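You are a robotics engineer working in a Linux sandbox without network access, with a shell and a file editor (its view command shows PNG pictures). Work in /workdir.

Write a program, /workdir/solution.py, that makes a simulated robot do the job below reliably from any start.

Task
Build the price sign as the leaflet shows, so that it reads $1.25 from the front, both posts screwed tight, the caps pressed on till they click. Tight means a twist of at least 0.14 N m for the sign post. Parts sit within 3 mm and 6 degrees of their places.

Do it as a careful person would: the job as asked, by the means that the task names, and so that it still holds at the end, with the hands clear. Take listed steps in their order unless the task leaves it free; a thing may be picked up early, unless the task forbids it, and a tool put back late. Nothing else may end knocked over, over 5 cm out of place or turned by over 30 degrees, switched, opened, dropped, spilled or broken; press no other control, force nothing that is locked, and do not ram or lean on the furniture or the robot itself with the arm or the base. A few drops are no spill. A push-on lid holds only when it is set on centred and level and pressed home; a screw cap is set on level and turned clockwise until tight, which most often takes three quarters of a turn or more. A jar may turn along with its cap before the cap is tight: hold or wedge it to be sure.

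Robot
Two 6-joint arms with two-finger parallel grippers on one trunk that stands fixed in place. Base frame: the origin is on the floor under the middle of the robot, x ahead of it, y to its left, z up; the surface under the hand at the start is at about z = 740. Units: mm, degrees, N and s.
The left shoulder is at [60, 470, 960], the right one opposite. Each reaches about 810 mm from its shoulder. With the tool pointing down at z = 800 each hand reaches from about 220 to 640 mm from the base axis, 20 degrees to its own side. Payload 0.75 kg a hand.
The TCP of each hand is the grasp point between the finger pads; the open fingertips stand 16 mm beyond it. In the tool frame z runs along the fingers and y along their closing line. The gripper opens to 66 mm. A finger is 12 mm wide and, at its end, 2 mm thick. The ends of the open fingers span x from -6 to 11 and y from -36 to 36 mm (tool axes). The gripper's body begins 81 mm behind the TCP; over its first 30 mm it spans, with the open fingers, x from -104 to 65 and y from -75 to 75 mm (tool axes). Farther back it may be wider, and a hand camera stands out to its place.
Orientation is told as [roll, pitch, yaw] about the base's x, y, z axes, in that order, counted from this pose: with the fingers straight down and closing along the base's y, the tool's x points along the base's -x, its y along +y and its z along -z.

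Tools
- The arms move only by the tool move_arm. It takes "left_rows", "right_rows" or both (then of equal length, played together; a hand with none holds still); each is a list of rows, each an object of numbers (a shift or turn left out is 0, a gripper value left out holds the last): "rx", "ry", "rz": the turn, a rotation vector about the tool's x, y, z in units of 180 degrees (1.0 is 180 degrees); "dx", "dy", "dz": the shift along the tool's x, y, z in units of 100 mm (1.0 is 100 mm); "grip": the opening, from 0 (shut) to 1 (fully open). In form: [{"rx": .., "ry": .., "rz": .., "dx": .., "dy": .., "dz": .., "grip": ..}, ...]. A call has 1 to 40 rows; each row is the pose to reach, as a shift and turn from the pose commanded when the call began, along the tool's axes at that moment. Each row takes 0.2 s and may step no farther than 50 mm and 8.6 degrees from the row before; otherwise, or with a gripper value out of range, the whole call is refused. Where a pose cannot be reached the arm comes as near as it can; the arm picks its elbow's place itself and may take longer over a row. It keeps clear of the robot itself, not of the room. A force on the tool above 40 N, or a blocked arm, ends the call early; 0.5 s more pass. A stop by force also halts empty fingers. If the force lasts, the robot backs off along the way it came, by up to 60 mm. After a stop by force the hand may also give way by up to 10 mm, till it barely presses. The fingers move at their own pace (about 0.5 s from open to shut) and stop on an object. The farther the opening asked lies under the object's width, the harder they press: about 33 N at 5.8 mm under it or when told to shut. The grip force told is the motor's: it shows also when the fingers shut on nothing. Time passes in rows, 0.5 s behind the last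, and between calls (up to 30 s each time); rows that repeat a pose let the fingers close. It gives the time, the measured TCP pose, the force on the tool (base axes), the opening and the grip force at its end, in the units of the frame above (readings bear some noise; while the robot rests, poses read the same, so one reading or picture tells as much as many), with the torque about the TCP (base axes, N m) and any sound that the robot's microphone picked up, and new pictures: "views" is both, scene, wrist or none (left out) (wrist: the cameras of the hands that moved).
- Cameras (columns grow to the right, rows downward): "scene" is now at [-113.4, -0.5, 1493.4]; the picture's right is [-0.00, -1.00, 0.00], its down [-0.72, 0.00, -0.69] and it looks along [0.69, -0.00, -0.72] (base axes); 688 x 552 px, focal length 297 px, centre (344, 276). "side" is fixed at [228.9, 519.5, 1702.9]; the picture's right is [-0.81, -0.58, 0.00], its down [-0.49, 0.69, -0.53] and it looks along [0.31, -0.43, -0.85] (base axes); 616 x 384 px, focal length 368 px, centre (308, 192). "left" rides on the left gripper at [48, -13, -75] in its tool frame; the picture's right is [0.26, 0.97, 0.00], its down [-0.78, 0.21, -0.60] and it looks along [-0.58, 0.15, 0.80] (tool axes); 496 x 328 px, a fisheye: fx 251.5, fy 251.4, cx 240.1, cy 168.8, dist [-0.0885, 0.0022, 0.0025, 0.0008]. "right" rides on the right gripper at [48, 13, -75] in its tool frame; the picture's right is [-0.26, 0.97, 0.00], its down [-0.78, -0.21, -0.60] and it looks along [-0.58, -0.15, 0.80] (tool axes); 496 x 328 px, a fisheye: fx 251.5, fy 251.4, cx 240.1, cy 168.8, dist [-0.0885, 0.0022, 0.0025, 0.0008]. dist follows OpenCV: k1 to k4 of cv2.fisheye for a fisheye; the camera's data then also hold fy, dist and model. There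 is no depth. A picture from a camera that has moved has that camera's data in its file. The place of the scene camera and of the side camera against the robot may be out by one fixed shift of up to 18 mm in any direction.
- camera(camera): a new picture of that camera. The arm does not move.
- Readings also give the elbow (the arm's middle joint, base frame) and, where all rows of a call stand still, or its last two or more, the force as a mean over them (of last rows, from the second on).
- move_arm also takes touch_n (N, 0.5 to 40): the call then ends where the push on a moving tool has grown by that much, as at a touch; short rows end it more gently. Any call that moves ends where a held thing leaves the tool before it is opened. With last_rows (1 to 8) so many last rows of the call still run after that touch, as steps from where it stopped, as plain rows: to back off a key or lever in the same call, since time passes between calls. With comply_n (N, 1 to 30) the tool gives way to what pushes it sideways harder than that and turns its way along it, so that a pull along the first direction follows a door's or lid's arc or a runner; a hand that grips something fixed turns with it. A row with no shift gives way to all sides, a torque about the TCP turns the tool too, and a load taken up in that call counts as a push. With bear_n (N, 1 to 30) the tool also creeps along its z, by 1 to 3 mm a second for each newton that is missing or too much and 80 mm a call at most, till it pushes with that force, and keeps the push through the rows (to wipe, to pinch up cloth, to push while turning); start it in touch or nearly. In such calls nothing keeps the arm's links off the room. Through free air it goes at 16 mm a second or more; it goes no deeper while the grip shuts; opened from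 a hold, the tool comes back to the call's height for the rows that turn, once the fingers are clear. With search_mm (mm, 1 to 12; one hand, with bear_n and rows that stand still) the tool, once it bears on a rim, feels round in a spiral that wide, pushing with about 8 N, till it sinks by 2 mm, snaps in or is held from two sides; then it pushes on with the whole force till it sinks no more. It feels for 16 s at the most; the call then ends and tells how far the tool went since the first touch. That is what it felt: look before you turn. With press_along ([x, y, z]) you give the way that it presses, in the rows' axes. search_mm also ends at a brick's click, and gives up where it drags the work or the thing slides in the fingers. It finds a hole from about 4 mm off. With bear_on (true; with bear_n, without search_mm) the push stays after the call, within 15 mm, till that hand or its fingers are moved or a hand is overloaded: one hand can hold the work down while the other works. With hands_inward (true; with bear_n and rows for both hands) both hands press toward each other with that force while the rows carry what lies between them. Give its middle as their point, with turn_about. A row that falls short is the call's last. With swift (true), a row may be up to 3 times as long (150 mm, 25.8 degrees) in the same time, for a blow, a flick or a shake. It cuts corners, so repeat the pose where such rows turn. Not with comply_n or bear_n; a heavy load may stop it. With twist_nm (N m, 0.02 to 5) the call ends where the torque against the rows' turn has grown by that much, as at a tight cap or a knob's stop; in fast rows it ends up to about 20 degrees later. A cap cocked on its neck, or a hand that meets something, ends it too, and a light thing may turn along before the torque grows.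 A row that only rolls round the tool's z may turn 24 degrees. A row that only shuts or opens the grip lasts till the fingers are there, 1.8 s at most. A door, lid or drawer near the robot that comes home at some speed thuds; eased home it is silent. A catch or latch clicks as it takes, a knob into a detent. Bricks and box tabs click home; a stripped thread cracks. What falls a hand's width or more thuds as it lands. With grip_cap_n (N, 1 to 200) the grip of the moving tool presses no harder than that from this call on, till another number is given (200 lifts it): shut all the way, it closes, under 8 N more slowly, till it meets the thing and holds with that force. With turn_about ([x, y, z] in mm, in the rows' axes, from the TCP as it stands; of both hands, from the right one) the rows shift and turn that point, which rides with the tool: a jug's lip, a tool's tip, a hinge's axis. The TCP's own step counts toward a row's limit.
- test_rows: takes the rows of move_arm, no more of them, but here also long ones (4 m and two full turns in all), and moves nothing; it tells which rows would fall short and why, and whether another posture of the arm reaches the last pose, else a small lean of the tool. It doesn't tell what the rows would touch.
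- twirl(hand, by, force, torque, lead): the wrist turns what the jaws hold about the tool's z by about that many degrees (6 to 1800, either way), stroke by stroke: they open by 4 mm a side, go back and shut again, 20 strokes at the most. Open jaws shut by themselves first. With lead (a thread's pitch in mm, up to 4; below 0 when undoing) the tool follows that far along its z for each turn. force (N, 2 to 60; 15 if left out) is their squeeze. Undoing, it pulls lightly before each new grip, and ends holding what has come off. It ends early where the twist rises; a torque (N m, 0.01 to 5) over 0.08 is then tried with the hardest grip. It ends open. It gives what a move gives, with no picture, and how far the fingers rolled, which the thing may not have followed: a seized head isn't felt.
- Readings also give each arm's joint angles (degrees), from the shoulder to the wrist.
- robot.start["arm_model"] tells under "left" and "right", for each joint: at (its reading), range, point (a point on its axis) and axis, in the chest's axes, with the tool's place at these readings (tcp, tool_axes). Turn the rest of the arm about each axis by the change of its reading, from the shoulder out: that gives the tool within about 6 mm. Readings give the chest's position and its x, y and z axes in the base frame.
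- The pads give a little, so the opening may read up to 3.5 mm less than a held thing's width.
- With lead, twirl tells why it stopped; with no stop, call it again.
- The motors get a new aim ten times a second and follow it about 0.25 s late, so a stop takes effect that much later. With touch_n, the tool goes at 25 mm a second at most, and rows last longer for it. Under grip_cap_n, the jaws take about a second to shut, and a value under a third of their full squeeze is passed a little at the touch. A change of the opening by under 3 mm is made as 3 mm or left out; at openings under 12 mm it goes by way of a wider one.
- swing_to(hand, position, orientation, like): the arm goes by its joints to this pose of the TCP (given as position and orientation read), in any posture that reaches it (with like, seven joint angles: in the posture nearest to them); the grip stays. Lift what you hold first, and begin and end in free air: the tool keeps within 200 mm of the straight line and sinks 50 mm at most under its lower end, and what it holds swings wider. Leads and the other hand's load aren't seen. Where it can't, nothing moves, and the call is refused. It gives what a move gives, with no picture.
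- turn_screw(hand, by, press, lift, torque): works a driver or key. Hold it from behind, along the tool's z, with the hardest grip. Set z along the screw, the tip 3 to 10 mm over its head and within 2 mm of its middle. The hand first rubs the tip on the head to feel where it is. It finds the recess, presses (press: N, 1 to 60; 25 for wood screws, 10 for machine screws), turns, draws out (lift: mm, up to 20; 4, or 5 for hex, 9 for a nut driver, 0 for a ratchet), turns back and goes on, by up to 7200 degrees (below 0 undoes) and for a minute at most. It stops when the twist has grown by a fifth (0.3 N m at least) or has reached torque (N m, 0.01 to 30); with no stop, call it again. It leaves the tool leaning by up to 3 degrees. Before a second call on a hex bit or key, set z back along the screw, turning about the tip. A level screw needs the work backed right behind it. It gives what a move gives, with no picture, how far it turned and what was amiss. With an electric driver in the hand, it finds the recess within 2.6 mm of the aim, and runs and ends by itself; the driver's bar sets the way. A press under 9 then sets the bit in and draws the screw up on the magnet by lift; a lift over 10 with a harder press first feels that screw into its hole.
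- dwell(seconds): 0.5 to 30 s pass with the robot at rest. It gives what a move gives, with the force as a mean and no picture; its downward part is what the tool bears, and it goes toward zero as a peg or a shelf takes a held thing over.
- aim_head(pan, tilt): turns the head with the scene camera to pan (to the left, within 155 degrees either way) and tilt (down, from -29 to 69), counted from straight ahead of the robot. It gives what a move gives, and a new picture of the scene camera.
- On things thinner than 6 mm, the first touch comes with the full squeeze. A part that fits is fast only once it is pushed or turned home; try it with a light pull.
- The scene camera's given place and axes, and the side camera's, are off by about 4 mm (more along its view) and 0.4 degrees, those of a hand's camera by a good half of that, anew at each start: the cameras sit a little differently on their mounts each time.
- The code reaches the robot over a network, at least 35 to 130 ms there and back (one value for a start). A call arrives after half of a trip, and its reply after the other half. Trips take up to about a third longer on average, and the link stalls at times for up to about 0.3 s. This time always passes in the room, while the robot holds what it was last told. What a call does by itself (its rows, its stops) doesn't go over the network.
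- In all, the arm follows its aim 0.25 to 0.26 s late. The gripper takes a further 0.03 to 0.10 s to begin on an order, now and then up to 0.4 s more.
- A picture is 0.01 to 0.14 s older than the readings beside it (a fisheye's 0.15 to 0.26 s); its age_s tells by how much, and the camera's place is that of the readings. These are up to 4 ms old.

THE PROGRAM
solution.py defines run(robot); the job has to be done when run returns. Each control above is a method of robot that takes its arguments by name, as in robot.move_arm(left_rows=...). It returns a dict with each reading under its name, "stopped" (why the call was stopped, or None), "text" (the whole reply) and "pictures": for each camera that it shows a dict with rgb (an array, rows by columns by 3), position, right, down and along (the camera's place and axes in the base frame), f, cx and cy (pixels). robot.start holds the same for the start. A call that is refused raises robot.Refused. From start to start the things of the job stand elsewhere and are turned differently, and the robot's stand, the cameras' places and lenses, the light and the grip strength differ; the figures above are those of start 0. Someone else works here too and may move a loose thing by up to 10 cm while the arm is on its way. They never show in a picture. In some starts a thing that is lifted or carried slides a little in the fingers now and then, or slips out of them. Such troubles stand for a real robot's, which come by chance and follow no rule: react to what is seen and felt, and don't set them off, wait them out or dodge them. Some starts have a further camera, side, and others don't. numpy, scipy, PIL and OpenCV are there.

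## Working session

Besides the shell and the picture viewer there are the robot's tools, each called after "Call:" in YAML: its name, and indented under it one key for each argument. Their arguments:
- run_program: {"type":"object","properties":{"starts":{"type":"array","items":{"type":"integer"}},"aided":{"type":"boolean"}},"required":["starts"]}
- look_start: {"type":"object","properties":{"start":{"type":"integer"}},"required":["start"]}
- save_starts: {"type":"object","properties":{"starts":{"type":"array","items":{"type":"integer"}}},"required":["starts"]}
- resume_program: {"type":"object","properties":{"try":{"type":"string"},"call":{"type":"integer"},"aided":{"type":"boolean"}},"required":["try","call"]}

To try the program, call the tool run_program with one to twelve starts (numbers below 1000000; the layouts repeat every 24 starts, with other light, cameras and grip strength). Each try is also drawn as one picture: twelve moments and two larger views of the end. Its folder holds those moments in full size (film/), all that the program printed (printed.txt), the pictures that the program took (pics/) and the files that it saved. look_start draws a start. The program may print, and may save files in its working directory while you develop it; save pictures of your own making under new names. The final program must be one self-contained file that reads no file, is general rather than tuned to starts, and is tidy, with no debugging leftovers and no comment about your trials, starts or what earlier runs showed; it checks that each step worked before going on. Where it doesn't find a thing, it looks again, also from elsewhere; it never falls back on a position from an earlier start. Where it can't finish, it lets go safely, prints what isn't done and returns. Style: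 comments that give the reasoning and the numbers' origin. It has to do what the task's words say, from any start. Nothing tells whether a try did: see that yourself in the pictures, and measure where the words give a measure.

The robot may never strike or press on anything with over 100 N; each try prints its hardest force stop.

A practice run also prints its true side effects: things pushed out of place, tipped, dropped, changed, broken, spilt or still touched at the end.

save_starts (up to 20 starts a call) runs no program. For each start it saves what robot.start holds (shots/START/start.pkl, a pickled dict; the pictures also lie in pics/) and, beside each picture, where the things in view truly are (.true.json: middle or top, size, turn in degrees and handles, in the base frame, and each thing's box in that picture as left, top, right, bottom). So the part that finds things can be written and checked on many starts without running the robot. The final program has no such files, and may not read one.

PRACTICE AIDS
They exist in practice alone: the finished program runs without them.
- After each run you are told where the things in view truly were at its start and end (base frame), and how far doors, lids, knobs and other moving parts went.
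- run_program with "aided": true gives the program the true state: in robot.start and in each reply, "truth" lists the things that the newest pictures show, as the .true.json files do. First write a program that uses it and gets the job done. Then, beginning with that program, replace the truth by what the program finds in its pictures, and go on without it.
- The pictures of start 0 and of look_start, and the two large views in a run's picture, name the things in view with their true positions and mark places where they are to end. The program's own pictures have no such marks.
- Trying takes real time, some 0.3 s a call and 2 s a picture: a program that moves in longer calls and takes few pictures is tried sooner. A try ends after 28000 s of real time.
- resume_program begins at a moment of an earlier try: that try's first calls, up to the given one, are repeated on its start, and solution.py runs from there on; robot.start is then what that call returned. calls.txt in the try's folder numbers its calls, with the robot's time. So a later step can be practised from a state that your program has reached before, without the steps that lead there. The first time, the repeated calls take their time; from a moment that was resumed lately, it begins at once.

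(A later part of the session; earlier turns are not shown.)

```bash
cd /workdir && cat src/g_arm.py src/h_room.py
```

```text
# ---------------------------------------------------------------------------
# The arms: where they truly are, and how to bring them somewhere.
# ---------------------------------------------------------------------------

# How far an arm is off its readings, from fitting pictures in many postures: joint offsets, their
# change with the angle (sine, cosine), the gears' play, the arm's foot, and the tool's seat.
PLAY = np.array([0.04, 0.04, 0.04, 0.22, 0.08, 0.26])
ARM_SIGMAS = np.r_[0.7, 0.7, 0.8, 1.5, 1.4, 1.6, np.full(12, 0.2), PLAY, sigmas(4.5, 0.2), sigmas(0.5, 0.2)]
# A moving joint trails its command by this many degrees (friction).
FRICTION = np.array([0.13, 0.80, 0.40, 0.10, 0.20, 0.16])
# Degrees that each joint gives for a N m, from pulling at a heavy thing.
SOFTNESS = np.array([0.8, 0.25, 0.27, 2.0, 1.3, 6.0])
# The joints' ranges, less a reserve; the elbow and the wrist are kept off their straight postures.
LOWEST = np.array([-150.0, -95.0, 26.0, -168.0, 18.0, -168.0])
HIGHEST = np.array([150.0, 67.0, 168.0, 168.0, 120.0, 168.0])


class Stuck(Exception):
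    """A step did not work; the caller looks again and retries."""


def sag(hand, q):
    """What the command must differ from q to bear the arm's weight; fitted to moves in free air."""
    J = jacobian(hand, q)
    down = -forward(hand, q)[2, :3]
    levers = down @ (J[:3] + np.radians(np.cross(J[3:].T, -110 * UP)).T) * 57.3  # of the hand's middle, mm
    return np.array([0, -0.004, -0.0015, -0.012, -0.007, 0]) * levers + (0, 0.77, 0, 0, 0, 0)


def give(hand, q, force):
    """What the command must differ from q for the tool to push with a force (base axes)."""
    return SOFTNESS * ((force @ forward(hand, q)[:3, :3]) @ jacobian(hand, q)[:3]) * 0.0573


class Arm:
    def __init__(self, hand):
        self.hand = hand
        self.errors = np.zeros(len(ARM_SIGMAS))
        self.q = self.command = self.opening = self.slots = self.camera = None
        self.lags = np.array([-FRICTION, FRICTION])  # the command's lead going down and up, learnt as it moves
        self.held = self.hold = None  # the part in the fingers and the grip on it

    def friction(self):
        return (self.lags[1] - self.lags[0]) / 2

    def leading(self, q, lead=0.0):
        """The command that holds a posture with so many degrees of friction or strain taken up."""
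        return forward(self.hand, q + sag(self.hand, q) + self.lags.mean(0) + lead)

    def bent(self, q):
        e, a = self.errors, np.radians(q)
        return q + e[:6] + e[6:12] * np.sin(a) + e[12:18] * np.cos(a) + e[18:24]

    def pose_at(self, q):
        foot = pose(SHOULDER[self.hand])
        return (foot @ nudge(self.errors[24:30]) @ inverse(foot) @ forward(self.hand, self.bent(q))
                @ nudge(self.errors[30:]))

    def refresh(self):
        self.pose = self.pose_at(self.q)

    def slope(self, size):
        J, a = jacobian(self.hand, self.bent(self.q)), np.radians(self.q)
        rows = np.zeros((6, size))
        rows[:, self.slots] = np.c_[J, J * np.sin(a), J * np.cos(a), J,
                                    transfer(shifted(self.pose, -SHOULDER[self.hand])), np.eye(6)]
        return rows

    def correct(self, step):
        self.errors = self.errors + step
        self.refresh()

    def aim(self, T, rounds=2):
        """The joint readings at which the tool is truly at T, or None if that is out of reach."""
        read = T
        for _ in range(rounds):
            q = joints(self.hand, read)
            if q is None:
                return None
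            read = read @ inverse(self.pose_at(q)) @ T
        return joints(self.hand, read)

    def solids(self, q=None, opening=None, tool=None):
        q = self.q if q is None else q
        upper, fore, _ = links(self.hand, q)
        tool, opening = self.pose_at(q) if tool is None else tool, self.opening if opening is None else opening
        return hand_solids(self.hand, tool, opening) + [(FOREARM_SOLID, fore), (UPPER_ARM_SOLID, upper)]


def reserve(q):
    """Degrees left to the nearest joint limit; below 0 if the posture is not to be used."""
    return -1.0 if q is None else float(np.minimum(q - LOWEST, HIGHEST - q).min())


def row_of(start, T):
    return dict(zip(("dx", "dy", "dz", "rx", "ry", "rz"), (gap(start, T) / sigmas(100.0, 180.0)).tolist()))


class Rig:
    """The robot's controls, with the arms' state kept up to date."""

    def __init__(self, robot):
        self.robot, self.belief, self.clicks = robot, Belief(), 0
        self.arms = {hand: Arm(hand) for hand in HANDS}
        self.left, self.right = self.arms.values()
        for arm in self.arms.values():
            self.belief.add(arm, ARM_SIGMAS)
            arm.camera = self.belief.add(Body("camera", MOUNT[arm.hand], arm), sigmas((1.6, 1.3, 2.8), 0.25))
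        self.read(robot.start)

    def other(self, arm):
        return self.arms[OTHER[arm.hand]]

    def read(self, reply):
        self.reply = reply
        heard = [line for line in reply.get("text", "").split("\n") if line.startswith("heard")]
        self.clicks += any("snap" in line or "click" in line for line in heard)
        for arm in self.arms.values():
            q = joints(arm.hand, read_pose(reply, arm.hand))
            told = np.delete(reply[arm.hand + "_joint angles"], 2)
            if q is None or np.abs(q - told).max() > 3:
                q = told
            if arm.q is not None:
                # A joint that has moved may have crossed its play.
                kept = np.exp(-np.maximum(np.abs(q - arm.q) - 0.1, 0) / 1.0)
                slots = slice(arm.slots.start + 18, arm.slots.start + 24)
                self.belief.rewrite(slots, np.eye(len(self.belief.spread))[slots] * kept[:, None],
                                    PLAY * np.sqrt(1 - kept ** 2))
                arm.errors[18:24] *= kept
                # What the model of the errors leaves out grows with the way that the joints go.
                index = arm.slots.start + np.arange(6)
                self.belief.spread[index, index] += 0.012 ** 2 * np.minimum(np.abs(q - arm.q), 60)
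            arm.q, arm.opening = q, reply[arm.hand + "_grip_width"]
            arm.refresh()
        return reply

    def call(self, name, **arguments):
        return self.read(getattr(self.robot, name)(**arguments))

    def swing(self, arm, q):
        """A move by the joints through free air; after it the commanded pose is known."""
        arm.command = T = arm.leading(q)
        self.call("swing_to", hand=arm.hand, position=T[:3, 3].tolist(), like=np.insert(q, 2, 0).tolist(),
                  orientation=Rotation.from_matrix(T[:3, :3] @ DOWN).as_euler("xyz", degrees=True).tolist())

    def play(self, arm, commands, opening=None, **options):
        """Sends commanded poses as rows. Gives why the call stopped, or None."""
        for first in range(0, len(commands), 40):
            part = commands[first:first + 40]
            rows = [row_of(arm.command, T) for T in part]
            if opening is not None:
                rows[0]["grip"] = float(np.clip(opening / FULL_OPENING, 0, 1))
            reply = self.call("move_arm", **{arm.hand + "_rows": rows}, **options)
            arm.command = part[-1]
            if reply["stopped"]:
                self.anchor(arm)
                return reply["stopped"]
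        return None

    def anchor(self, arm):
        """After a stop the commanded pose is only roughly the measured one; a swing on the spot fixes it."""
        measured = read_pose(self.reply, arm.hand)
        try:
            self.swing(arm, arm.q)
        except self.robot.Refused:
            arm.command = measured

    def follow(self, arm, path, speed, opening=None, push=None, free=True, **options):
        """Goes along joint postures at about speed mm/s, easing in and out. The command leads each joint
        by its sag and by its friction in the direction it moves, so that the arm arrives where asked.
        push is a force that the tool is to exert on the way; only free moves teach about the friction."""
        hand, path = arm.hand, np.array([arm.q, *path])
        poses = [forward(hand, q) for q in path]
        steps = np.array([gap(A, B) for A, B in zip(poses, poses[1:])])
        # In rows of 0.2 s; a degree counts as 5 mm, which keeps the turns within the rows' limit.
        rows = np.r_[0, np.cumsum(np.maximum(length(steps[:, :3]), 5 * length(steps[:, 3:])) + 1e-6)] / (0.2 * speed)
        count = int(np.ceil(rows[-1] + min(rows[-1], 2.0)))
        ease = np.minimum(np.arange(count) + 1, np.arange(count, 0, -1)).clip(max=3)
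        way = np.array([np.interp(np.cumsum(ease) / ease.sum() * rows[-1], rows, column) for column in path.T]).T
        stops = [(arm.q, np.zeros(6))]
        for q in way:
            at, heading = stops[-1]
            # Starting a joint scatters it by 0.12 degrees, so for less it is left alone.
            moves = (np.abs(q - at) > 0.12) | (np.sign(q - at) * heading > 0)
            stops.append((np.where(moves, q, at), np.where(moves, np.sign(q - at), heading)))
        headings = np.array([heading for _, heading in stops])
        # Most of the friction is taken up before a joint sets out, since a long row is aimed less exactly.
        waiting, commands = 0.7 * headings[np.abs(headings).argmax(0), range(6)], []
        for at, heading in stops:
            strain = np.zeros(6) if push is None else give(hand, at, push)
            lead = np.where(heading != 0, heading, waiting + (waiting == 0) * np.clip(strain / FRICTION, -1, 1))
            commands.append(arm.leading(at, lead * arm.friction() + strain))
        stopped = self.play(arm, in_steps(arm.command, commands), opening, **options)
        miss = (at - arm.q) * np.abs(heading)
        if free and not stopped and np.abs(miss).max() < 2.0:
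            # Half of a miss is the scatter of single moves; a quarter holds for the other direction too.
            arm.lags = arm.lags + miss * np.where([heading < 0, heading > 0], 0.5, 0.25)
            friction = np.clip(arm.friction(), 0.5 * FRICTION, 2 * FRICTION)
            arm.lags = np.clip(arm.lags.mean(0), -2.5, 2.5) + np.outer((-1, 1), friction)
        return stopped

    def line(self, arm, goal, start=None, step=12.0):
        """Postures along the straight way to a true tool pose, or None if one is out of reach."""
        start = arm.pose if start is None else start
        way = gap(start, goal)
        count = int(max(length(way[:3]), 3 * length(way[3:])) / step) + 1
        path = [arm.aim(between(start, goal, (i + 1) / count)) for i in range(count)]
        return None if any(reserve(q) < -6 or q is None for q in path) else path

    def slide(self, arm, goal, speed=60.0, opening=None, **options):
        path = self.line(arm, goal)
        if path is None:
            raise Stuck("a straight move is out of reach")
        return self.follow(arm, path, speed, opening, **options)

    def relax(self, arm):
        """Takes the strain off the arm, so that it does not spring when it lets go."""
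        self.play(arm, in_steps(arm.command, [arm.leading(arm.q)]))

    def grip(self, arm, opening, **options):
        return self.play(arm, [arm.command] * 2, opening, **options)


def in_steps(start, commands, longest=48.0):
    """The same commands, with rows put in between where a step would be too long for one."""
    rows = []
    for T in commands:
        way = gap(start, T)
        count = int(max(length(way[:3]) / longest, length(way[3:]) / 8.3)) + 1
        rows += [between(start, T, (i + 1) / count) for i in range(count)]
        start = T
    return rows


# ---------------------------------------------------------------------------
# The room: what is in the way, free paths, and looking.
# ---------------------------------------------------------------------------

# The robot's own deck, the wall on the left at its nearest, and the leaflets that lean back behind the kit.
FIXTURES = [(Shape().block((-400, 185), (-700, 700), (600, 835), 60), pose()),
            (Shape().block((-400, 1100), (648, 800), (600, 1600), 200), pose()),
            (Shape().solid([(x, y, z) for x, z in ((748, TABLE), (1000, TABLE), (880, 1015), (1000, 1015))
                            for y in (-280, 400)], 60), pose())]
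NEIGHBOUR_KIT = Shape().block((270, 1000), (-330, 330), (0, 150), 60)  # in the tile rack's frame
POST_SURROUND = Shape().pillar(0, 0, 40, 0, POST_TOP + 10)
REST = {hand: joints(hand, pose((265, -ROLL_SIGN[hand] * 430, 1040), tool_axes())) for hand in HANDS}


class Room(Rig):
    def __init__(self, robot):
        super().__init__(robot)
        self.bodies = []

    def add(self, kind, place, sigma, parent=None):
        self.bodies.append(self.belief.add(Body(kind, place, parent), sigma))
        return self.bodies[-1]

    def all(self, *kinds):
        return [body for body in self.bodies if body.kind in kinds]

    def obstacles(self, arm, skip=(), wary=False, other_arm=True):
        """What the arm must not touch. Wary, it gives the standing posts, which tip easily, a wide berth."""
        found = FIXTURES + [(NEIGHBOUR_KIT, rack.pose) for rack in self.all("rack")]
        for body in self.bodies:
            if body not in skip and not body.rides_on(arm) and (other_arm or not body.rides_on(self.other(arm))):
                loose_post = wary and body.kind == "post" and body.parent is None
                found.append((POST_SURROUND if loose_post else body.shape, body.pose))
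        return found + self.other(arm).solids() if other_arm else found

    def room(self, arm, q, obstacles, far, opening=None, load=True):
        """The clearance of the arm, and of what it holds, in a posture."""
        solids = arm.solids(q, opening)
        if load and arm.held is not None:
            solids.append((arm.held.shape, arm.pose_at(q) @ arm.held.place))
        return clearance(solids, obstacles, min(far, above_table(solids)))

    def free(self, arm, path, obstacles, margin, ends):
        """Whether a path of postures keeps the margin; over its ends it may be as tight as they are."""
        tools = [forward(arm.hand, q) for q in path]
        travel = np.cumsum([length((B - A)[:2, 3]) + 2 * length(gap(A, B)[3:]) for A, B in zip(tools[:1] + tools, tools)])
        needed = np.minimum(margin, np.minimum(ends[0] + 0.1 * travel, ends[1] + 0.1 * (travel[-1] - travel)) - 2)
        order = sorted(range(len(path)), key=lambda i: i % 4)
        return all(self.room(arm, path[i], obstacles, margin) >= needed[i] for i in order)

    def route(self, arm, goal, wary):
        """Postures from here to the goal, by way of postures that lift the hand as little as will do."""
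        obstacles, margin = self.obstacles(arm, wary=wary), 35 if wary else 14
        ends = [self.room(arm, q, obstacles, margin) for q in (arm.q, goal)]
        if wary and min(ends) < 0:
            obstacles = self.obstacles(arm)
            ends = [self.room(arm, q, obstacles, margin) for q in (arm.q, goal)]
        # The hand is wide, so it may have to roll before it sets out or after it has arrived.
        detours = (lambda a, b: [], lambda a, b: [np.r_[a[:5], b[5]]], lambda a, b: [np.r_[b[:5], a[5]]])
        for lifts, detour in itertools.product(((40, 80, 130), (40,)), detours):
            up, down = ladder(arm.hand, arm.q, lifts), ladder(arm.hand, goal, lifts)
            for i, j in sorted(itertools.product(range(len(up)), range(len(down))), key=sum):
                path = joint_line(arm.hand, up[:i + 1] + detour(up[i], down[j]) + down[j::-1])
                if self.free(arm, path, obstacles, margin, ends):
                    return path[1:]
        return None

    def travel(self, arm, goal, opening=None, onward=0.0):
        """Goes to a posture or a true tool pose by a free path. The other arm gives way, also for
        the stretch that the tool is to go onward from there."""
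        q = arm.aim(goal) if np.ndim(goal) == 2 else goal
        if reserve(q) < -6 or q is None:
            raise Stuck("a pose is out of the %s arm's reach" % arm.hand)
        self.make_room(arm, [q, joints(arm.hand, forward(arm.hand, q) @ pose((0, 0, onward)))])
        path = self.route(arm, q, True)
        if path is None:
            self.withdraw(self.other(arm))
            path = self.route(arm, q, True) or self.route(arm, q, False)
        if path is None:
            raise Stuck("no free path for the %s arm" % arm.hand)
        stopped = self.follow(arm, path, 150 if arm.held else 200, opening)
        if stopped:
            raise Stuck("the %s arm was stopped: %s" % (arm.hand, stopped))

    def make_room(self, arm, postures):
        other = self.other(arm)
        if any(clearance(arm.solids(q, FULL_OPENING), other.solids(), 40) < 40 for q in postures if q is not None):
            self.withdraw(other)

    def withdraw(self, arm):
        if np.abs(arm.q - REST[arm.hand]).max() < 5:
            return
        path = self.route(arm, REST[arm.hand], True) or self.route(arm, REST[arm.hand], False)
        if path is None or self.follow(arm, path, 200):
            raise Stuck("the %s arm could not withdraw" % arm.hand)

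    def picture(self, arm):
        view = View(self.robot.camera(camera=arm.hand)["pictures"][arm.hand])
        mask_fingers(view, arm.camera.place, arm.opening)
        return view

    def riders(self, body):
        return [other for other in self.bodies if other.parent is body]

    def hiders(self, camera, body, filled=False):
        found = [(other.shape, other.pose) for other in self.bodies
                 if not (other is body or other.missing or filled and other.parent is body)]
        for arm in self.arms.values():
            if arm is not camera.parent:
                found += [solid for solid in arm.solids() if solid[0] is not LENS_SOLID]
        return found + FIXTURES[:1]

    def slack(self, body):
        """How far a body may have been displaced unnoticed, as a covariance."""
        if isinstance(body.parent, Arm):  # flat pads let it slide and turn in their plane
            return spread_about(inverse(body.place), sigmas((3, 0.5, 3), (1, 6, 1)))
        if body.parent is None:
            return on_table(body, 6.0, 3.0)
        return np.diag((sigmas((1.5, 1.0, 2.0), 2.0) if body.play is None else body.play) ** 2)

    def study(self, view, camera):
        """Fits all that a picture shows. Gives the matches."""
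        back, matches = inverse(camera.pose), {}
        near = [body for body in self.bodies if not body.missing and length((back @ body.pose)[:3, 3]) < NEAR]
        # Large, clear things first: once they have placed the camera, small ones are not mistaken.
        near.sort(key=lambda body: FITTING_ORDER.index(body.kind))
        for first_round in (True, False):
            for body in list(near):
                hiders = self.hiders(camera, body)
                match = self.belief.match(view, camera, body, hiders)
                if match and match.reach > 10 and len(self.riders(body)) == len(CONTENTS.get(body.kind, ())) > 0:
                    match = self.belief.match(view, camera, body, self.hiders(camera, body, True), shape=FILLED[body.kind])
                if match is None:
                    if not first_round or matches:
                        near.remove(body)
                    continue
                if first_round and (match.share < 0.7 or match.reach > 10 and len(match.outline.pixels) < 70):
                    continue
                if match.share < 0.68:
                    wider = self.belief.match(view, camera, body, hiders, self.slack(body))
                    if wider and wider.share > max(0.7, match.share + 0.15) and len(wider.outline.pixels) > 30:
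                        match = wider
                if match.share >= (SEEN if match.reach <= 10 else 0.6):
                    self.belief.accept(match, camera, body)
                matches[body] = match
                near.remove(body)
        return matches

    def calibrate_camera(self, arm):
        """The open fingers show how the camera sits on the hand."""
        view = View(self.robot.camera(camera=arm.hand)["pictures"][arm.hand])
        fingers = Shape()
        fingers.edges = np.vstack([FINGER_OUTLINE[side].edges + np.eye(14)[1] * side * arm.opening / 2
                                   for side in (-1, 1)])
        hand = self.belief.add(Body("fingers", pose(), arm), np.zeros(6))
        match = self.belief.match(view, arm.camera, hand, [], shape=fingers)
        if match and match.share > SEEN:
            self.belief.accept(match, arm.camera, hand)


NEAR = 480.0  # farther things are too small in a picture to be measured
SEEN = 0.45  # the share of a thing's outline that has to be found; clutter gives up to about 0.35


def on_table(body, shift, angle):
    """The covariance of a thing that may have slid and turned on the table by so many mm and degrees."""
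    upright = body.place[2, 2] > 0.9
    tilt, angle = 0.05 if upright else 2.0, 0.0 if upright and body.kind in ROUND else angle
    return spread_about(pose(R=body.place[:3, :3].T), sigmas((shift, shift, 0.1 if upright else 1.0), (tilt, tilt, angle)))


FITTING_ORDER = ["base", "rack", "stand", "header card", "tile rail", "grooved rail", "foot card", "tile",
                 "point tile", "cap", "post"]


def above_table(solids):
    return min(np.min(shape.skin @ T[2, :3]) + T[2, 3] for shape, T in solids) - TABLE


def ladder(hand, q, lifts):
    """Ever higher postures: the tool goes straight up, drawn in as far as the arm's reach requires;
    from there on the whole arm swings up."""
    T, rungs = forward(hand, q), [q]
    inward = unit((SHOULDER[hand] - T[:3, 3] + T[:3, 2] * WRIST_TO_TCP) * (1, 1, 0))
    for by in lifts:
        lifted = (joints(hand, shifted(T, by * (UP + share * inward))) for share in (0, 0.25, 0.5))
        rungs += [p for p in lifted if p is not None and reserve(p) >= min(0, reserve(q)) and np.abs(p - q).max() < 100][:1]
    while len(rungs) < 7 and rungs[-1][1] - 8 > LOWEST[1]:
        rungs.append(rungs[-1] - (0, 8, 0, 0, 0, 0))
    return rungs


def joint_line(hand, corners):
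    path = [corners[0]]
    for a, b in zip(corners, corners[1:]):
        span = np.abs(b - a) @ (9, 9, 7, 2.5, 3.5, 1.8)  # about how many mm the hand's far points move
        if span > 1e-6:
            path += list(np.linspace(a, b, int(span / 22) + 2)[1:])
    return path if len(path) > 1 else path * 2
```

```bash
cd /workdir && cat src/j_handling.py
```

```text
# ---------------------------------------------------------------------------
# Handling: choosing a grip that serves at both ends of a move, taking, and setting down.
# ---------------------------------------------------------------------------

PAD_MIDDLE, FINGERTIP = 3.0, 17.0  # x of the pads' middle and z of their ends, in the tool's frame
COMPASS = range(0, 360, 30)


class Grip:
    """The tool's pose in a part's frame: point lies between the pads, depth mm from the TCP toward the tips."""

    def __init__(self, point, yaw, pitch, depth, width, gape, cost, lean=0.0):
        self.point, self.yaw, self.pitch, self.width, self.cost = np.array(point, float), yaw, pitch, width, cost
        self.opening = width + gape
        self.place = pose(point, tool_axes(yaw, pitch)) @ pose((-PAD_MIDDLE, 0, -depth))
        # Leaning is for the approach alone; the shutting fingers set the part square again.
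        self.approach = pose(point, tool_axes(yaw, pitch) @ rot_x(lean)) @ pose((-PAD_MIDDLE, 0, -depth))


def rail_grips():
    """Near its ends the hand may also lean about the rail, which reaches some 40 mm farther."""
    return [Grip((x, 0, 11 + abs(lean) / 4.5), yaw, pitch, depth, 21, 20 - abs(lean) / 3,
                 abs(x) / 30 + abs(pitch) / 25 + (pitch < 0) + depth / 3 + abs(lean) / 4, lean)
            for x in (0, -20, 20, -50, 50, -80, 80) for yaw in (0, 180)
            for pitch in (0, 15, 30, 45, 58, -15, -30, -45) for depth in (9, 12)
            for lean in ((0, -7, 7, -13, 13) if abs(x) == 80 and depth == 9 else (0,))]


def tile_grips(width):
    """By the edges from the front: only a tool that points forward reaches the rack's back row."""
    return [Grip((0, 0, 66), 90, pitch, 10.5, width, 11, abs(pitch - 44) / 6) for pitch in (32, 38, 44, 50, 56)]


def card_grips(height, xs, pitches):
    """By the faces. The stand is at the end of the arm's reach, but a leaning hand pries at the card in its slot."""
    return [Grip((x, 0, height), yaw, pitch, 8, 4, 18, abs(x) / 30 + abs(pitch) / 30 + abs(lean), lean)
            for x in xs for yaw in (0, 180) for pitch in pitches for lean in (0, -2, 2, -3.5, 3.5, -5, 5, -7, 7)]


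GRIPS = {
    # Upright, the post's axis is the wrist's, so that a roll of the wrist screws it in.
    "post": [Grip((2, 0, 93) @ rot_z(-yaw) * (-1, -1, 1), yaw, 0, 0, 12.6, 26, 0) for yaw in COMPASS]
    + [Grip((0, 0, 78), yaw, pitch, 4, 12.6, 26, 1 + abs(pitch) / 30 + (pitch < 0))
       for yaw in COMPASS for pitch in (25, 45, 60, 75, -45, -60, -75)],
    "cap": [Grip((0, 0, 7), yaw, pitch, depth, 20, 20, pitch / 15 + depth / 3)
            for yaw in COMPASS for pitch in (0, 15, 30, 45) for depth in (12, 14)],
    "tile rail": rail_grips(),
    "grooved rail": rail_grips(),
    "tile": tile_grips(36),
    "point tile": tile_grips(20),
    "header card": card_grips(71, (0, -25, 25), range(-45, 46, 15)),
    "foot card": card_grips(43, (0,), (0,)),
}


class Errand:
    """Where a part is to go: poses that are equally good, the height of the straight way down to them,
    the hands that may bring it, and the grips that suit."""

    def __init__(self, places, rise, hands=HANDS, suits=lambda grip: True, play=8.0):
        self.places, self.rise, self.hands, self.suits, self.play = places, rise, hands, suits, play


def spun(kind, place):
    """The poses in which a part looks the same."""
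    turns = COMPASS if kind in ROUND else (0, 180) if kind.endswith("rail") else (0,)
    return [place @ pose(R=rot_z(angle)) for angle in turns]


def stand_off(shape, grip):
    """How far back along its fingers the tool must be to have them 20 mm clear of the part."""
    points = carry(inverse(grip.place), shape.skin)
    return FINGERTIP + 20 - min(points[np.abs(points[:, 0]) < 25, 2].min(), 0)


def state_of(place):
    return np.array([*place[:2, 3], yaw_of(place)])


def footprint(body):
    """Points of a thing's outline on the table."""
    return carry(body.pose, body.shape.skin)[:, :2]


class Handling(Finding):
    def ease(self, arm, tools, obstacles, opening):
        """How comfortable these tool poses are (larger is better), or None if one is not possible."""
        postures = []
        for T in tools:
            postures.append(arm.aim(T, 1))
            if reserve(postures[-1]) < 0 or np.abs(postures[-1] - postures[0]).max() > 70:
                return None
        room = 16.0
        for q, T in zip(postures, tools):
            solids = arm.solids(q, opening, T)
            if above_table(solids[:2]) < 1.2 or above_table(solids[2:]) < 10:
                return None
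            # The fingers' place is known best, so they may come closest.
            room = min(room, clearance(solids[2:], obstacles, room + 4) - 4, clearance(solids[:2], obstacles, room))
            if room < 1.0:
                return None
        return room / 5 + min(20, *map(reserve, postures)) / 6

    def ease_of_taking(self, arm, part, place, grip):
        tool = place @ grip.approach
        tools = [tool, tool @ pose((0, 0, -stand_off(part.shape, grip))), shifted(tool, 25 * UP)]
        return self.ease(arm, tools, self.obstacles(arm, [part], other_arm=False), grip.opening)

    def easiest_place(self, arm, part, grip, errand):
        obstacles, best = self.obstacles(arm, [part], other_arm=False), (None, None)
        for place in errand.places:
            tool = place @ grip.place
            tools = [tool, shifted(tool, errand.rise * UP), tool @ pose((0, 0, -stand_off(part.shape, grip) + 15))]
            ease = self.ease(arm, tools, obstacles, grip.width + errand.play)
            if ease is not None:
                # Of equally easy poses the one that leaves the wrist near the middle of its range.
                ease -= abs(joints(arm.hand, tool @ pose((0, 0, -3)))[5]) / 200 if part.kind in ROUND else 0
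                best = max(best, (ease, place), key=lambda pair: -99 if pair[0] is None else pair[0])
        return best

    def takings(self, part, place, errand, most):
        """The best few (score, arm, grip) with which the part can be taken from a place."""
        found = []
        for grip in sorted(filter(errand.suits, GRIPS[part.kind]), key=lambda grip: grip.cost):
            if len(found) >= most and grip.cost > 6.6 - sorted(score for score, _, _ in found)[-most]:
                break  # no ease can make up for this cost
            for hand in errand.hands:
                ease = self.ease_of_taking(self.arms[hand], part, place, grip)
                if ease is not None:
                    roll = joints(hand, place @ grip.approach @ pose((0, 0, -6)))
                    found.append((ease - grip.cost - (0 if roll is None else abs(roll[5]) / 150), self.arms[hand], grip))
        return sorted(found, key=lambda item: -item[0])

    def choose(self, part, errand, takings, tries=4):
        """The (arm, grip, place) that is best over both ends, or None."""
        found = []
        for score, arm, grip in takings:
            ease, place = self.easiest_place(arm, part, grip, errand)
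            if ease is not None:
                found.append((score + ease, arm, grip, place))
                if len(found) >= tries:
                    break
        return max(found, key=lambda item: item[0])[1:] if found else None

    def spots(self, part, keep_clear, toward):
        """Free places on the table, those nearest to a point first."""
        others = [footprint(body) for body in self.bodies if body is not part and body.parent is None]
        taken = cKDTree(np.vstack(others + [keep_clear]))
        yaws = (0,) if part.kind in ROUND else range(-90, 90, 15)
        grid = itertools.product(range(240, 580, 20), range(-360, 620, 20), yaws)
        outline, berth = part.shape.skin[part.shape.skin[:, 2] == 0][::3], 55 if part.kind in ROUND else 28
        for x, y, yaw in sorted(grid, key=lambda spot: length(spot[:2] - np.array(toward))):
            points = carry(standing(x, y, yaw), outline)[:, :2]
            if points[:, 0].min() > 215 and points[:, 1].min() > -400 and taken.query(points)[0].min() > berth:
                yield standing(x, y, yaw)

    def relocate(self, part, keep_clear, toward, then=None):
        """Sets a part down near a point, if possible where it can be taken for the errand that follows."""
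        takings, fallback = self.ways_to_take(part, Errand([], 0), 12)[:30], None
        for spot in itertools.islice(self.spots(part, keep_clear, toward), 150):
            step = self.choose(part, Errand(spun(part.kind, spot), 30, play=20), takings, 2)
            fallback = fallback or step
            if step and (then is None or self.choose(part, then, self.takings(part, spot, then, 2), 1)):
                break
        else:
            step = fallback
        if step is None:
            raise Stuck("the %s cannot be moved from where it is" % part.kind)
        arm, grip, place = step
        self.take(arm, part, grip)
        self.set_down(arm, grip, place)

    def ways_to_take(self, part, errand, most):
        if part.missing:
            raise Stuck("the %s is not found" % part.kind)
        if isinstance(part.parent, Arm):
            arm = part.parent
            return [(0.0, arm, arm.hold)] if arm.hand in errand.hands and errand.suits(arm.hold) else []
        return self.takings(part, part.pose, errand, most)

    def plan(self, part, errand):
        return self.choose(part, errand, self.ways_to_take(part, errand, 4))

    def fetch(self, part, errand, keep_clear, toward):
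        """Takes a part in a grip that suits the errand, if need be after setting it down within reach."""
        for _ in range(3):
            step = self.plan(part, errand)
            if step:
                self.take(step[0], part, step[1])
                return step
            if part.kind not in LOOKS:
                break  # tiles and cards do not stand by themselves
            self.relocate(part, keep_clear, toward, errand)
        raise Stuck("no grip on the %s suits" % part.kind)

    def steer(self, arm, goal, shift, angle, tries=2):
        """Small moves until the tool is within so many mm and degrees of a pose. Tells whether it was so at once."""
        for done in range(tries):
            miss = gap(arm.pose, goal)
            if length(miss[:3]) < shift and length(miss[3:]) < angle:
                return done == 0
            self.slide(arm, goal, 40)
        return False

    def confirm(self, part, *arms):
        if self.look(*arms).get(part, 0.0) < SEEN:
            # The next look is to search more widely.
            self.belief.loosen(part, self.slack(part))
            part.checked = False
            raise Stuck("the %s is not where it was" % part.kind)

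    def approach(self, arm, goal, distances, opening=None):
        """Travels to the first of these distances from which goal(distance) can be reached, and gives it."""
        for distance in distances:
            if reserve(arm.aim(goal(distance))) > -3 and arm.aim(goal(distance)) is not None:
                break
        self.travel(arm, goal(distance), opening, distance)
        return distance

    def close_in(self, arm, part, grip):
        """Brings the open fingers round a part, looking twice on the way."""
        away = stand_off(part.shape, grip)

        def goal(back=0.0):
            return part.pose @ grip.approach @ pose((0, 0, -back))

        self.approach(arm, goal, (away + 15, away, away - 10), FULL_OPENING)
        self.confirm(part, arm)
        self.slide(arm, goal(away - 12), 70, grip.opening)
        self.confirm(part, arm)
        self.steer(arm, goal(away - 12), 2.0, 2.0)
        if self.slide(arm, goal(), 50):
            raise Stuck("the fingers ran into something at the %s" % part.kind)
        self.steer(arm, goal(), 1.2, 1.2)

    def clasp(self, arm, grip, what):
        self.grip(arm, 0)
        if not grip.width - 3.5 < arm.opening < grip.width + 2:
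            shut = arm.opening
            self.grip(arm, grip.opening)
            raise Stuck("the fingers shut to %.1f mm on the %s" % (shut, what))

    def take(self, arm, part, grip):
        if arm.held is not part:
            self.close_in(arm, part, grip)
            self.clasp(arm, grip, part.kind)
            self.belief.attach(part, arm)
            arm.held, arm.hold = part, grip
            self.square_up(arm, grip)
            self.lift(arm)
        self.check_hold(arm)

    def lift(self, arm):
        """Lifts the held part straight up, till it is clear of what it stood in or hung on."""
        part, obstacles = arm.held, self.obstacles(arm, other_arm=False)
        height = next((h for h in range(25, 140, 10) if clearance([(part.shape, shifted(part.pose, h * UP))], obstacles, 4) >= 4), 25)
        for share in (1.0, 0.75, 0.55):
            path = self.line(arm, shifted(arm.pose, share * height * UP))
            if path:
                return self.follow(arm, path, 50, free=False)

    def square_up(self, arm, grip):
        """The pads have centred the part and turned its faces to theirs."""
        part = arm.held
        seat = part.place @ grip.place
        ideal = pose((seat[0, 3], 0, seat[2, 3]), rot_y(turn_of(seat[:3, :3])[1])) @ inverse(grip.place)
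        self.belief.put(part, arm, ideal, np.zeros(6))
        self.belief.loosen(part, spread_about(grip.place, sigmas((1.2, 0.4, 1.2), (0.7, 2.0, 0.7))))

    def holds(self, arm):
        return arm.held is not None and arm.opening > max(arm.hold.width - 4, 0.8)

    def check_hold(self, arm, *eyes, jolted=True):
        if not self.holds(arm):
            raise Stuck("the %s has slipped out" % arm.held.kind)
        self.belief.loosen(arm.held, self.slack(arm.held) / (9 if jolted else 60))
        self.confirm(arm.held, arm, *eyes)

    def tool_for(self, arm, place):
        """The tool's pose that brings the held part to a place."""
        return place @ inverse(arm.held.place)

    def let_go(self, arm, opening):
        part, arm.held = arm.held, None
        self.grip(arm, opening)
        self.belief.attach(part, None, sigmas(1.0, 1.0))

    def back_off(self, arm, by):
        for share in (1.0, 0.7, 0.4):
            path = self.line(arm, arm.pose @ pose((0, 0, -by * share)))
            if path:
                return self.follow(arm, path, 80)

    def set_down(self, arm, grip, place):
        part = arm.held
        self.travel(arm, self.tool_for(arm, shifted(place, 25 * UP)))
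        self.check_hold(arm)
        self.slide(arm, self.tool_for(arm, shifted(place, 5 * UP)), 50)
        self.slide(arm, self.tool_for(arm, shifted(place, -1.5 * UP)), 25, free=False)
        self.let_go(arm, grip.opening)
        self.lay(part, standing(*state_of(part.pose)), 3.5, 1.5)
        self.back_off(arm, stand_off(part.shape, grip))
        self.confirm(part, arm)
```

```bash
cd /workdir && cat src/l_fitting.py
```

```text
# ---------------------------------------------------------------------------
# Fitting a held part into its seat, watched by both hands' cameras.
# ---------------------------------------------------------------------------

class Seat:
    """A part's place on the thing that carries it. It begins to enter so many mm above that place,
    with the points of its underside that lie at these x."""

    def __init__(self, parent, point, entry, ends=(0.0,)):
        self.parent, self.place, self.entry, self.ends = parent, pose(point), entry, ends

    def pose(self, height=0.0):
        return self.parent.pose @ self.place @ pose(UP * height)

    def miss(self, part):
        return gap(self.pose(), part.pose)

    def heights(self, part):
        return carry(inverse(self.pose()) @ part.pose, [(x, 0, 0) for x in self.ends])[:, 2]

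    def spin_like(self, place):
        self.place = self.place @ pose(R=rot_z(30 * round(yaw_of(inverse(self.pose()) @ place) / 30)))


# Where a watching hand has the thing that it watches, in its tool's frame: ahead of the open fingers.
WATCHED_AT = ((25, 0, 80), (15, 0, 115), (0, 0, 160), (-25, 0, 75))
# The aims (x, y, yaw) of one try after the other. The holes have 0.7 mm of play, and the pictures may be as far out.
DITHER = ((0, 0, 0), (0, 0, 0), (0.6, 0, 0), (-0.6, 0, 0), (0, 0.6, 0), (0, -0.6, 0), (0, 0, 0.3), (0, 0, -0.3),
          (1.2, 0, 0), (-1.2, 0, 0))

HOVER = 7.0  # mm over a rim from which a part is lined up; a move may miss by half of that
NUDGES = 3


class Fitting(Siting):
    def watch(self, worker, tools, point):
        """Stations the free hand where its camera sees a point across the working hand's line of sight."""
        arm = self.other(worker)
        postures = [q for q in (worker.aim(T, 1) for T in tools) if q is not None]
        busy = [solid for q in postures for solid in worker.solids(q, FULL_OPENING)]
        sight = unit((point - (tools[0] @ worker.camera.place)[:3, 3]) * (1, 1, 0))
        screens = busy + [(body.shape, body.pose) for body in self.bodies if body is not worker.held]
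        stations = [arm.q] + [arm.aim(pose(point, tool_axes(yaw, pitch)) @ pose(np.negative(at)), 1)
                              for yaw in range(0, 360, 15) for pitch in (20, 35, 50, 62) for at in WATCHED_AT]

        def worth(q):
            camera = arm.pose_at(q) @ arm.camera.place
            ray = point - camera[:3, 3]
            if unit(ray) @ camera[:3, 2] < 0.8:
                return 0.0
            # It should look down a little, to see the rims of holes; staying put saves a move.
            return ((0.15 + abs(np.cross(sight, unit(ray * (1, 1, 0)))[2])) * ramp(-unit(ray)[2], -0.2, 0.4) / length(ray)
                    * (1.3 if q is arm.q else 1))

        obstacles = self.obstacles(arm, other_arm=False)
        for q in sorted((q for q in stations if reserve(q) > 3), key=worth, reverse=True)[:160]:
            eye = (arm.pose_at(q) @ arm.camera.place)[:3, 3]
            near = point + 16 * unit(eye - point)
            if (self.room(arm, q, obstacles, 25) < 25 or clearance(arm.solids(q), busy, 30) < 30
                    or any(shape.hides(carry(inverse(T), eye), carry(inverse(T), [near]), 2)[0] for shape, T in screens)):
                continue
            if q is arm.q:
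                return
            path = self.route(arm, q, True)
            if path:
                if self.follow(arm, path, 200, FULL_OPENING):
                    raise Stuck("the %s arm was stopped on its way" % arm.hand)
                return
        self.make_room(worker, postures)

    def bring(self, arm, seat, watched=(0, 0, 0), lean=pose()):
        """Carries the held part to just above its seat; watched is the point of it that the other hand looks at."""
        def goal(height):
            return self.tool_for(arm, seat.pose(seat.entry) @ lean @ pose(UP * height))

        def room(height):
            q = arm.aim(goal(height))
            return -99.0 if q is None or reserve(q) < -3 else self.room(arm, q, obstacles, 16) - height / 50

        # A long move may end 10 mm off, so it ends where the part has most room: for a tile, over its neighbour.
        obstacles = self.obstacles(arm, other_arm=False)
        height = max((14, 22, 40, 60, 78), key=room)
        self.travel(arm, goal(height), onward=height)
        self.watch(arm, [goal(10), goal(-min(seat.entry, 15) * (lean[2, 2] > 0.99))], carry(seat.pose(seat.entry), watched))
        self.check_seat(arm, seat)
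        if height > 22:  # it has to pass close by its neighbours
            self.steer(arm, goal(height - 4), 2.0, 1.5)
        self.slide(arm, goal(HOVER), 50)
        if length(gap(arm.pose, goal(HOVER))[:3]) > 12:
            raise Stuck("the %s ran into something" % arm.held.kind)

    def check_seat(self, arm, seat, jolted=True):
        self.check_hold(arm, self.other(arm), jolted=jolted)
        if seat.parent.missing:
            raise Stuck("the %s is not where it was" % seat.parent.kind)

    def enter(self, arm, seat, rim, depth, lean=pose()):
        """Lowers the held part past the rim that is so high above its place, to so many mm below that.
        The arm is so soft that a miss presses with a few newtons only."""
        part = arm.held
        for aside in DITHER:
            def mouth():
                return seat.pose(rim) @ standing(*aside, z=0)

            def goal(height, shift=(0, 0, 0)):
                return self.tool_for(arm, mouth() @ standing(*shift, z=height) @ lean)

            for looks in range(3):
                self.check_seat(arm, seat, jolted=looks == 0)
                if self.steer(arm, goal(HOVER), 3.0, 1.0, 1):
                    break
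            self.slide(arm, goal(HOVER / 2), 30)
            self.slide(arm, goal(-depth), 20, free=False)
            for nudges in range(NUDGES + 1):
                self.check_seat(arm, seat)
                if seat.heights(part).max() < rim - depth / 2:
                    return
                miss = gap(mouth(), part.pose @ inverse(lean))
                if nudges == NUDGES or length(miss[:3]) > 5:
                    break
                # Moves scatter by about a millimetre. But slid over the rim, on past the mouth, the part drops in
                # as it passes; a newton aside overcomes the rubbing of a newton or two downward.
                way = -unit(miss[:2])
                beyond = (*(way - miss[:2] / 2), -1.5 * miss[5])
                path = [arm.aim(goal(height, beyond)) for height in (miss[2] - 2, -depth)]
                if any(q is None for q in path):
                    break
                self.follow(arm, path, 12, push=mouth()[:3, :2] @ way - UP, free=False)
            self.slide(arm, goal(HOVER), 40, free=False)
        raise Stuck("the %s does not go in" % part.kind)

    def leave(self, arm, seat, opening, back):
        part = arm.held
        self.relax(arm)
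        self.let_go(arm, opening)
        self.rest_in(part, seat)
        self.back_off(arm, back)

    def rest_in(self, part, seat):
        """The part has been let go in its seat, where it may have stuck on the way down."""
        self.belief.put(part, seat.parent, seat.place, sigmas((0.6, 0.6, 3.0), (1.5, 1.5, 0 if part.kind in ROUND else 1.0)))
        self.belief.loosen(self.base, on_table(self.base, 0.3, 0.15))

    def is_home(self, part, seat):
        """Looks whether a part is all the way down in its seat, whose walls then keep it within the 3 mm and
        6 degrees that are allowed."""
        self.confirm(part, *self.arms.values())
        miss, heights = seat.miss(part), seat.heights(part)
        return length(miss[:2]) < 5 and -5 < heights.min() and heights.max() < 2.0 and length(miss[3:5]) < 8

    def press(self, arm, force):
        """Pushes straight down where the hand is, harder and harder. Tells whether something clicked."""
        clicks = self.clicks
        for newtons in np.arange(6, force + 1, 5):
            stopped = self.follow(arm, [arm.q], 50, push=-newtons * UP, free=False) or self.play(arm, [arm.command] * 2)
            if stopped or self.clicks > clicks:
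                break
        self.relax(arm)
        return self.clicks > clicks

    def press_on(self, part, x, force):
        """Presses on a part's top with the fingertips; on a dome they stand apart, so as not to slide off."""
        top, gape = part.shape.high[2], 8 * (part.kind == "cap")
        pokes = [Grip((x, 0, top), yaw, pitch, FINGERTIP, 0, gape, pitch / 15) for yaw in COMPASS for pitch in (0, 15, 30)]
        options = [(self.ease_of_taking(arm, part, part.pose, poke), arm, poke) for arm in self.arms.values() for poke in pokes]
        options = [(ease - poke.cost, arm, poke) for ease, arm, poke in options if ease is not None]
        if not options:
            raise Stuck("no hand can press on the %s" % part.kind)
        _, arm, poke = max(options, key=lambda option: option[0])

        def goal(back):
            return part.pose @ poke.place @ pose((0, 0, -back))

        self.approach(arm, goal, (35, 20), 30)
        self.confirm(part, arm)
        self.slide(arm, goal(5), 50, gape)
        self.steer(arm, goal(3), 1.0, 1.0, 3)
        self.slide(arm, goal(-1), 25, free=False)
        clicked = self.press(arm, force)
        self.belief.loosen(part, np.diag(sigmas((0.3, 0.3, 3.0), (1.0, 1.0, 0.0)) ** 2))
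        self.back_off(arm, 35)
        self.grip(arm, FULL_OPENING)
        self.watch(arm, [arm.pose], carry(part.pose, (x, 0, top / 2)))
        return clicked

    def settle(self, part, seat):
        """Makes sure that a part has gone all the way down, pressing on its higher end if it has not."""
        forces = [6, 12]
        while not self.is_home(part, seat):
            if not forces:
                raise Stuck("the %s does not sit in its place" % part.kind)
            self.press_on(part, 0.7 * seat.ends[seat.heights(part).argmax()], forces.pop(0))
        self.fix_in(part, seat)

    def fix_in(self, part, seat):
        tilts = (0.3, 0.1, 0.2) if part.kind.endswith("rail") else (1.5, 0.5, 0.5)  # flat things can lean in their slots
        self.belief.pin(part, seat.place, sigmas((0.4, 0.4, 0.2), tilts))
```

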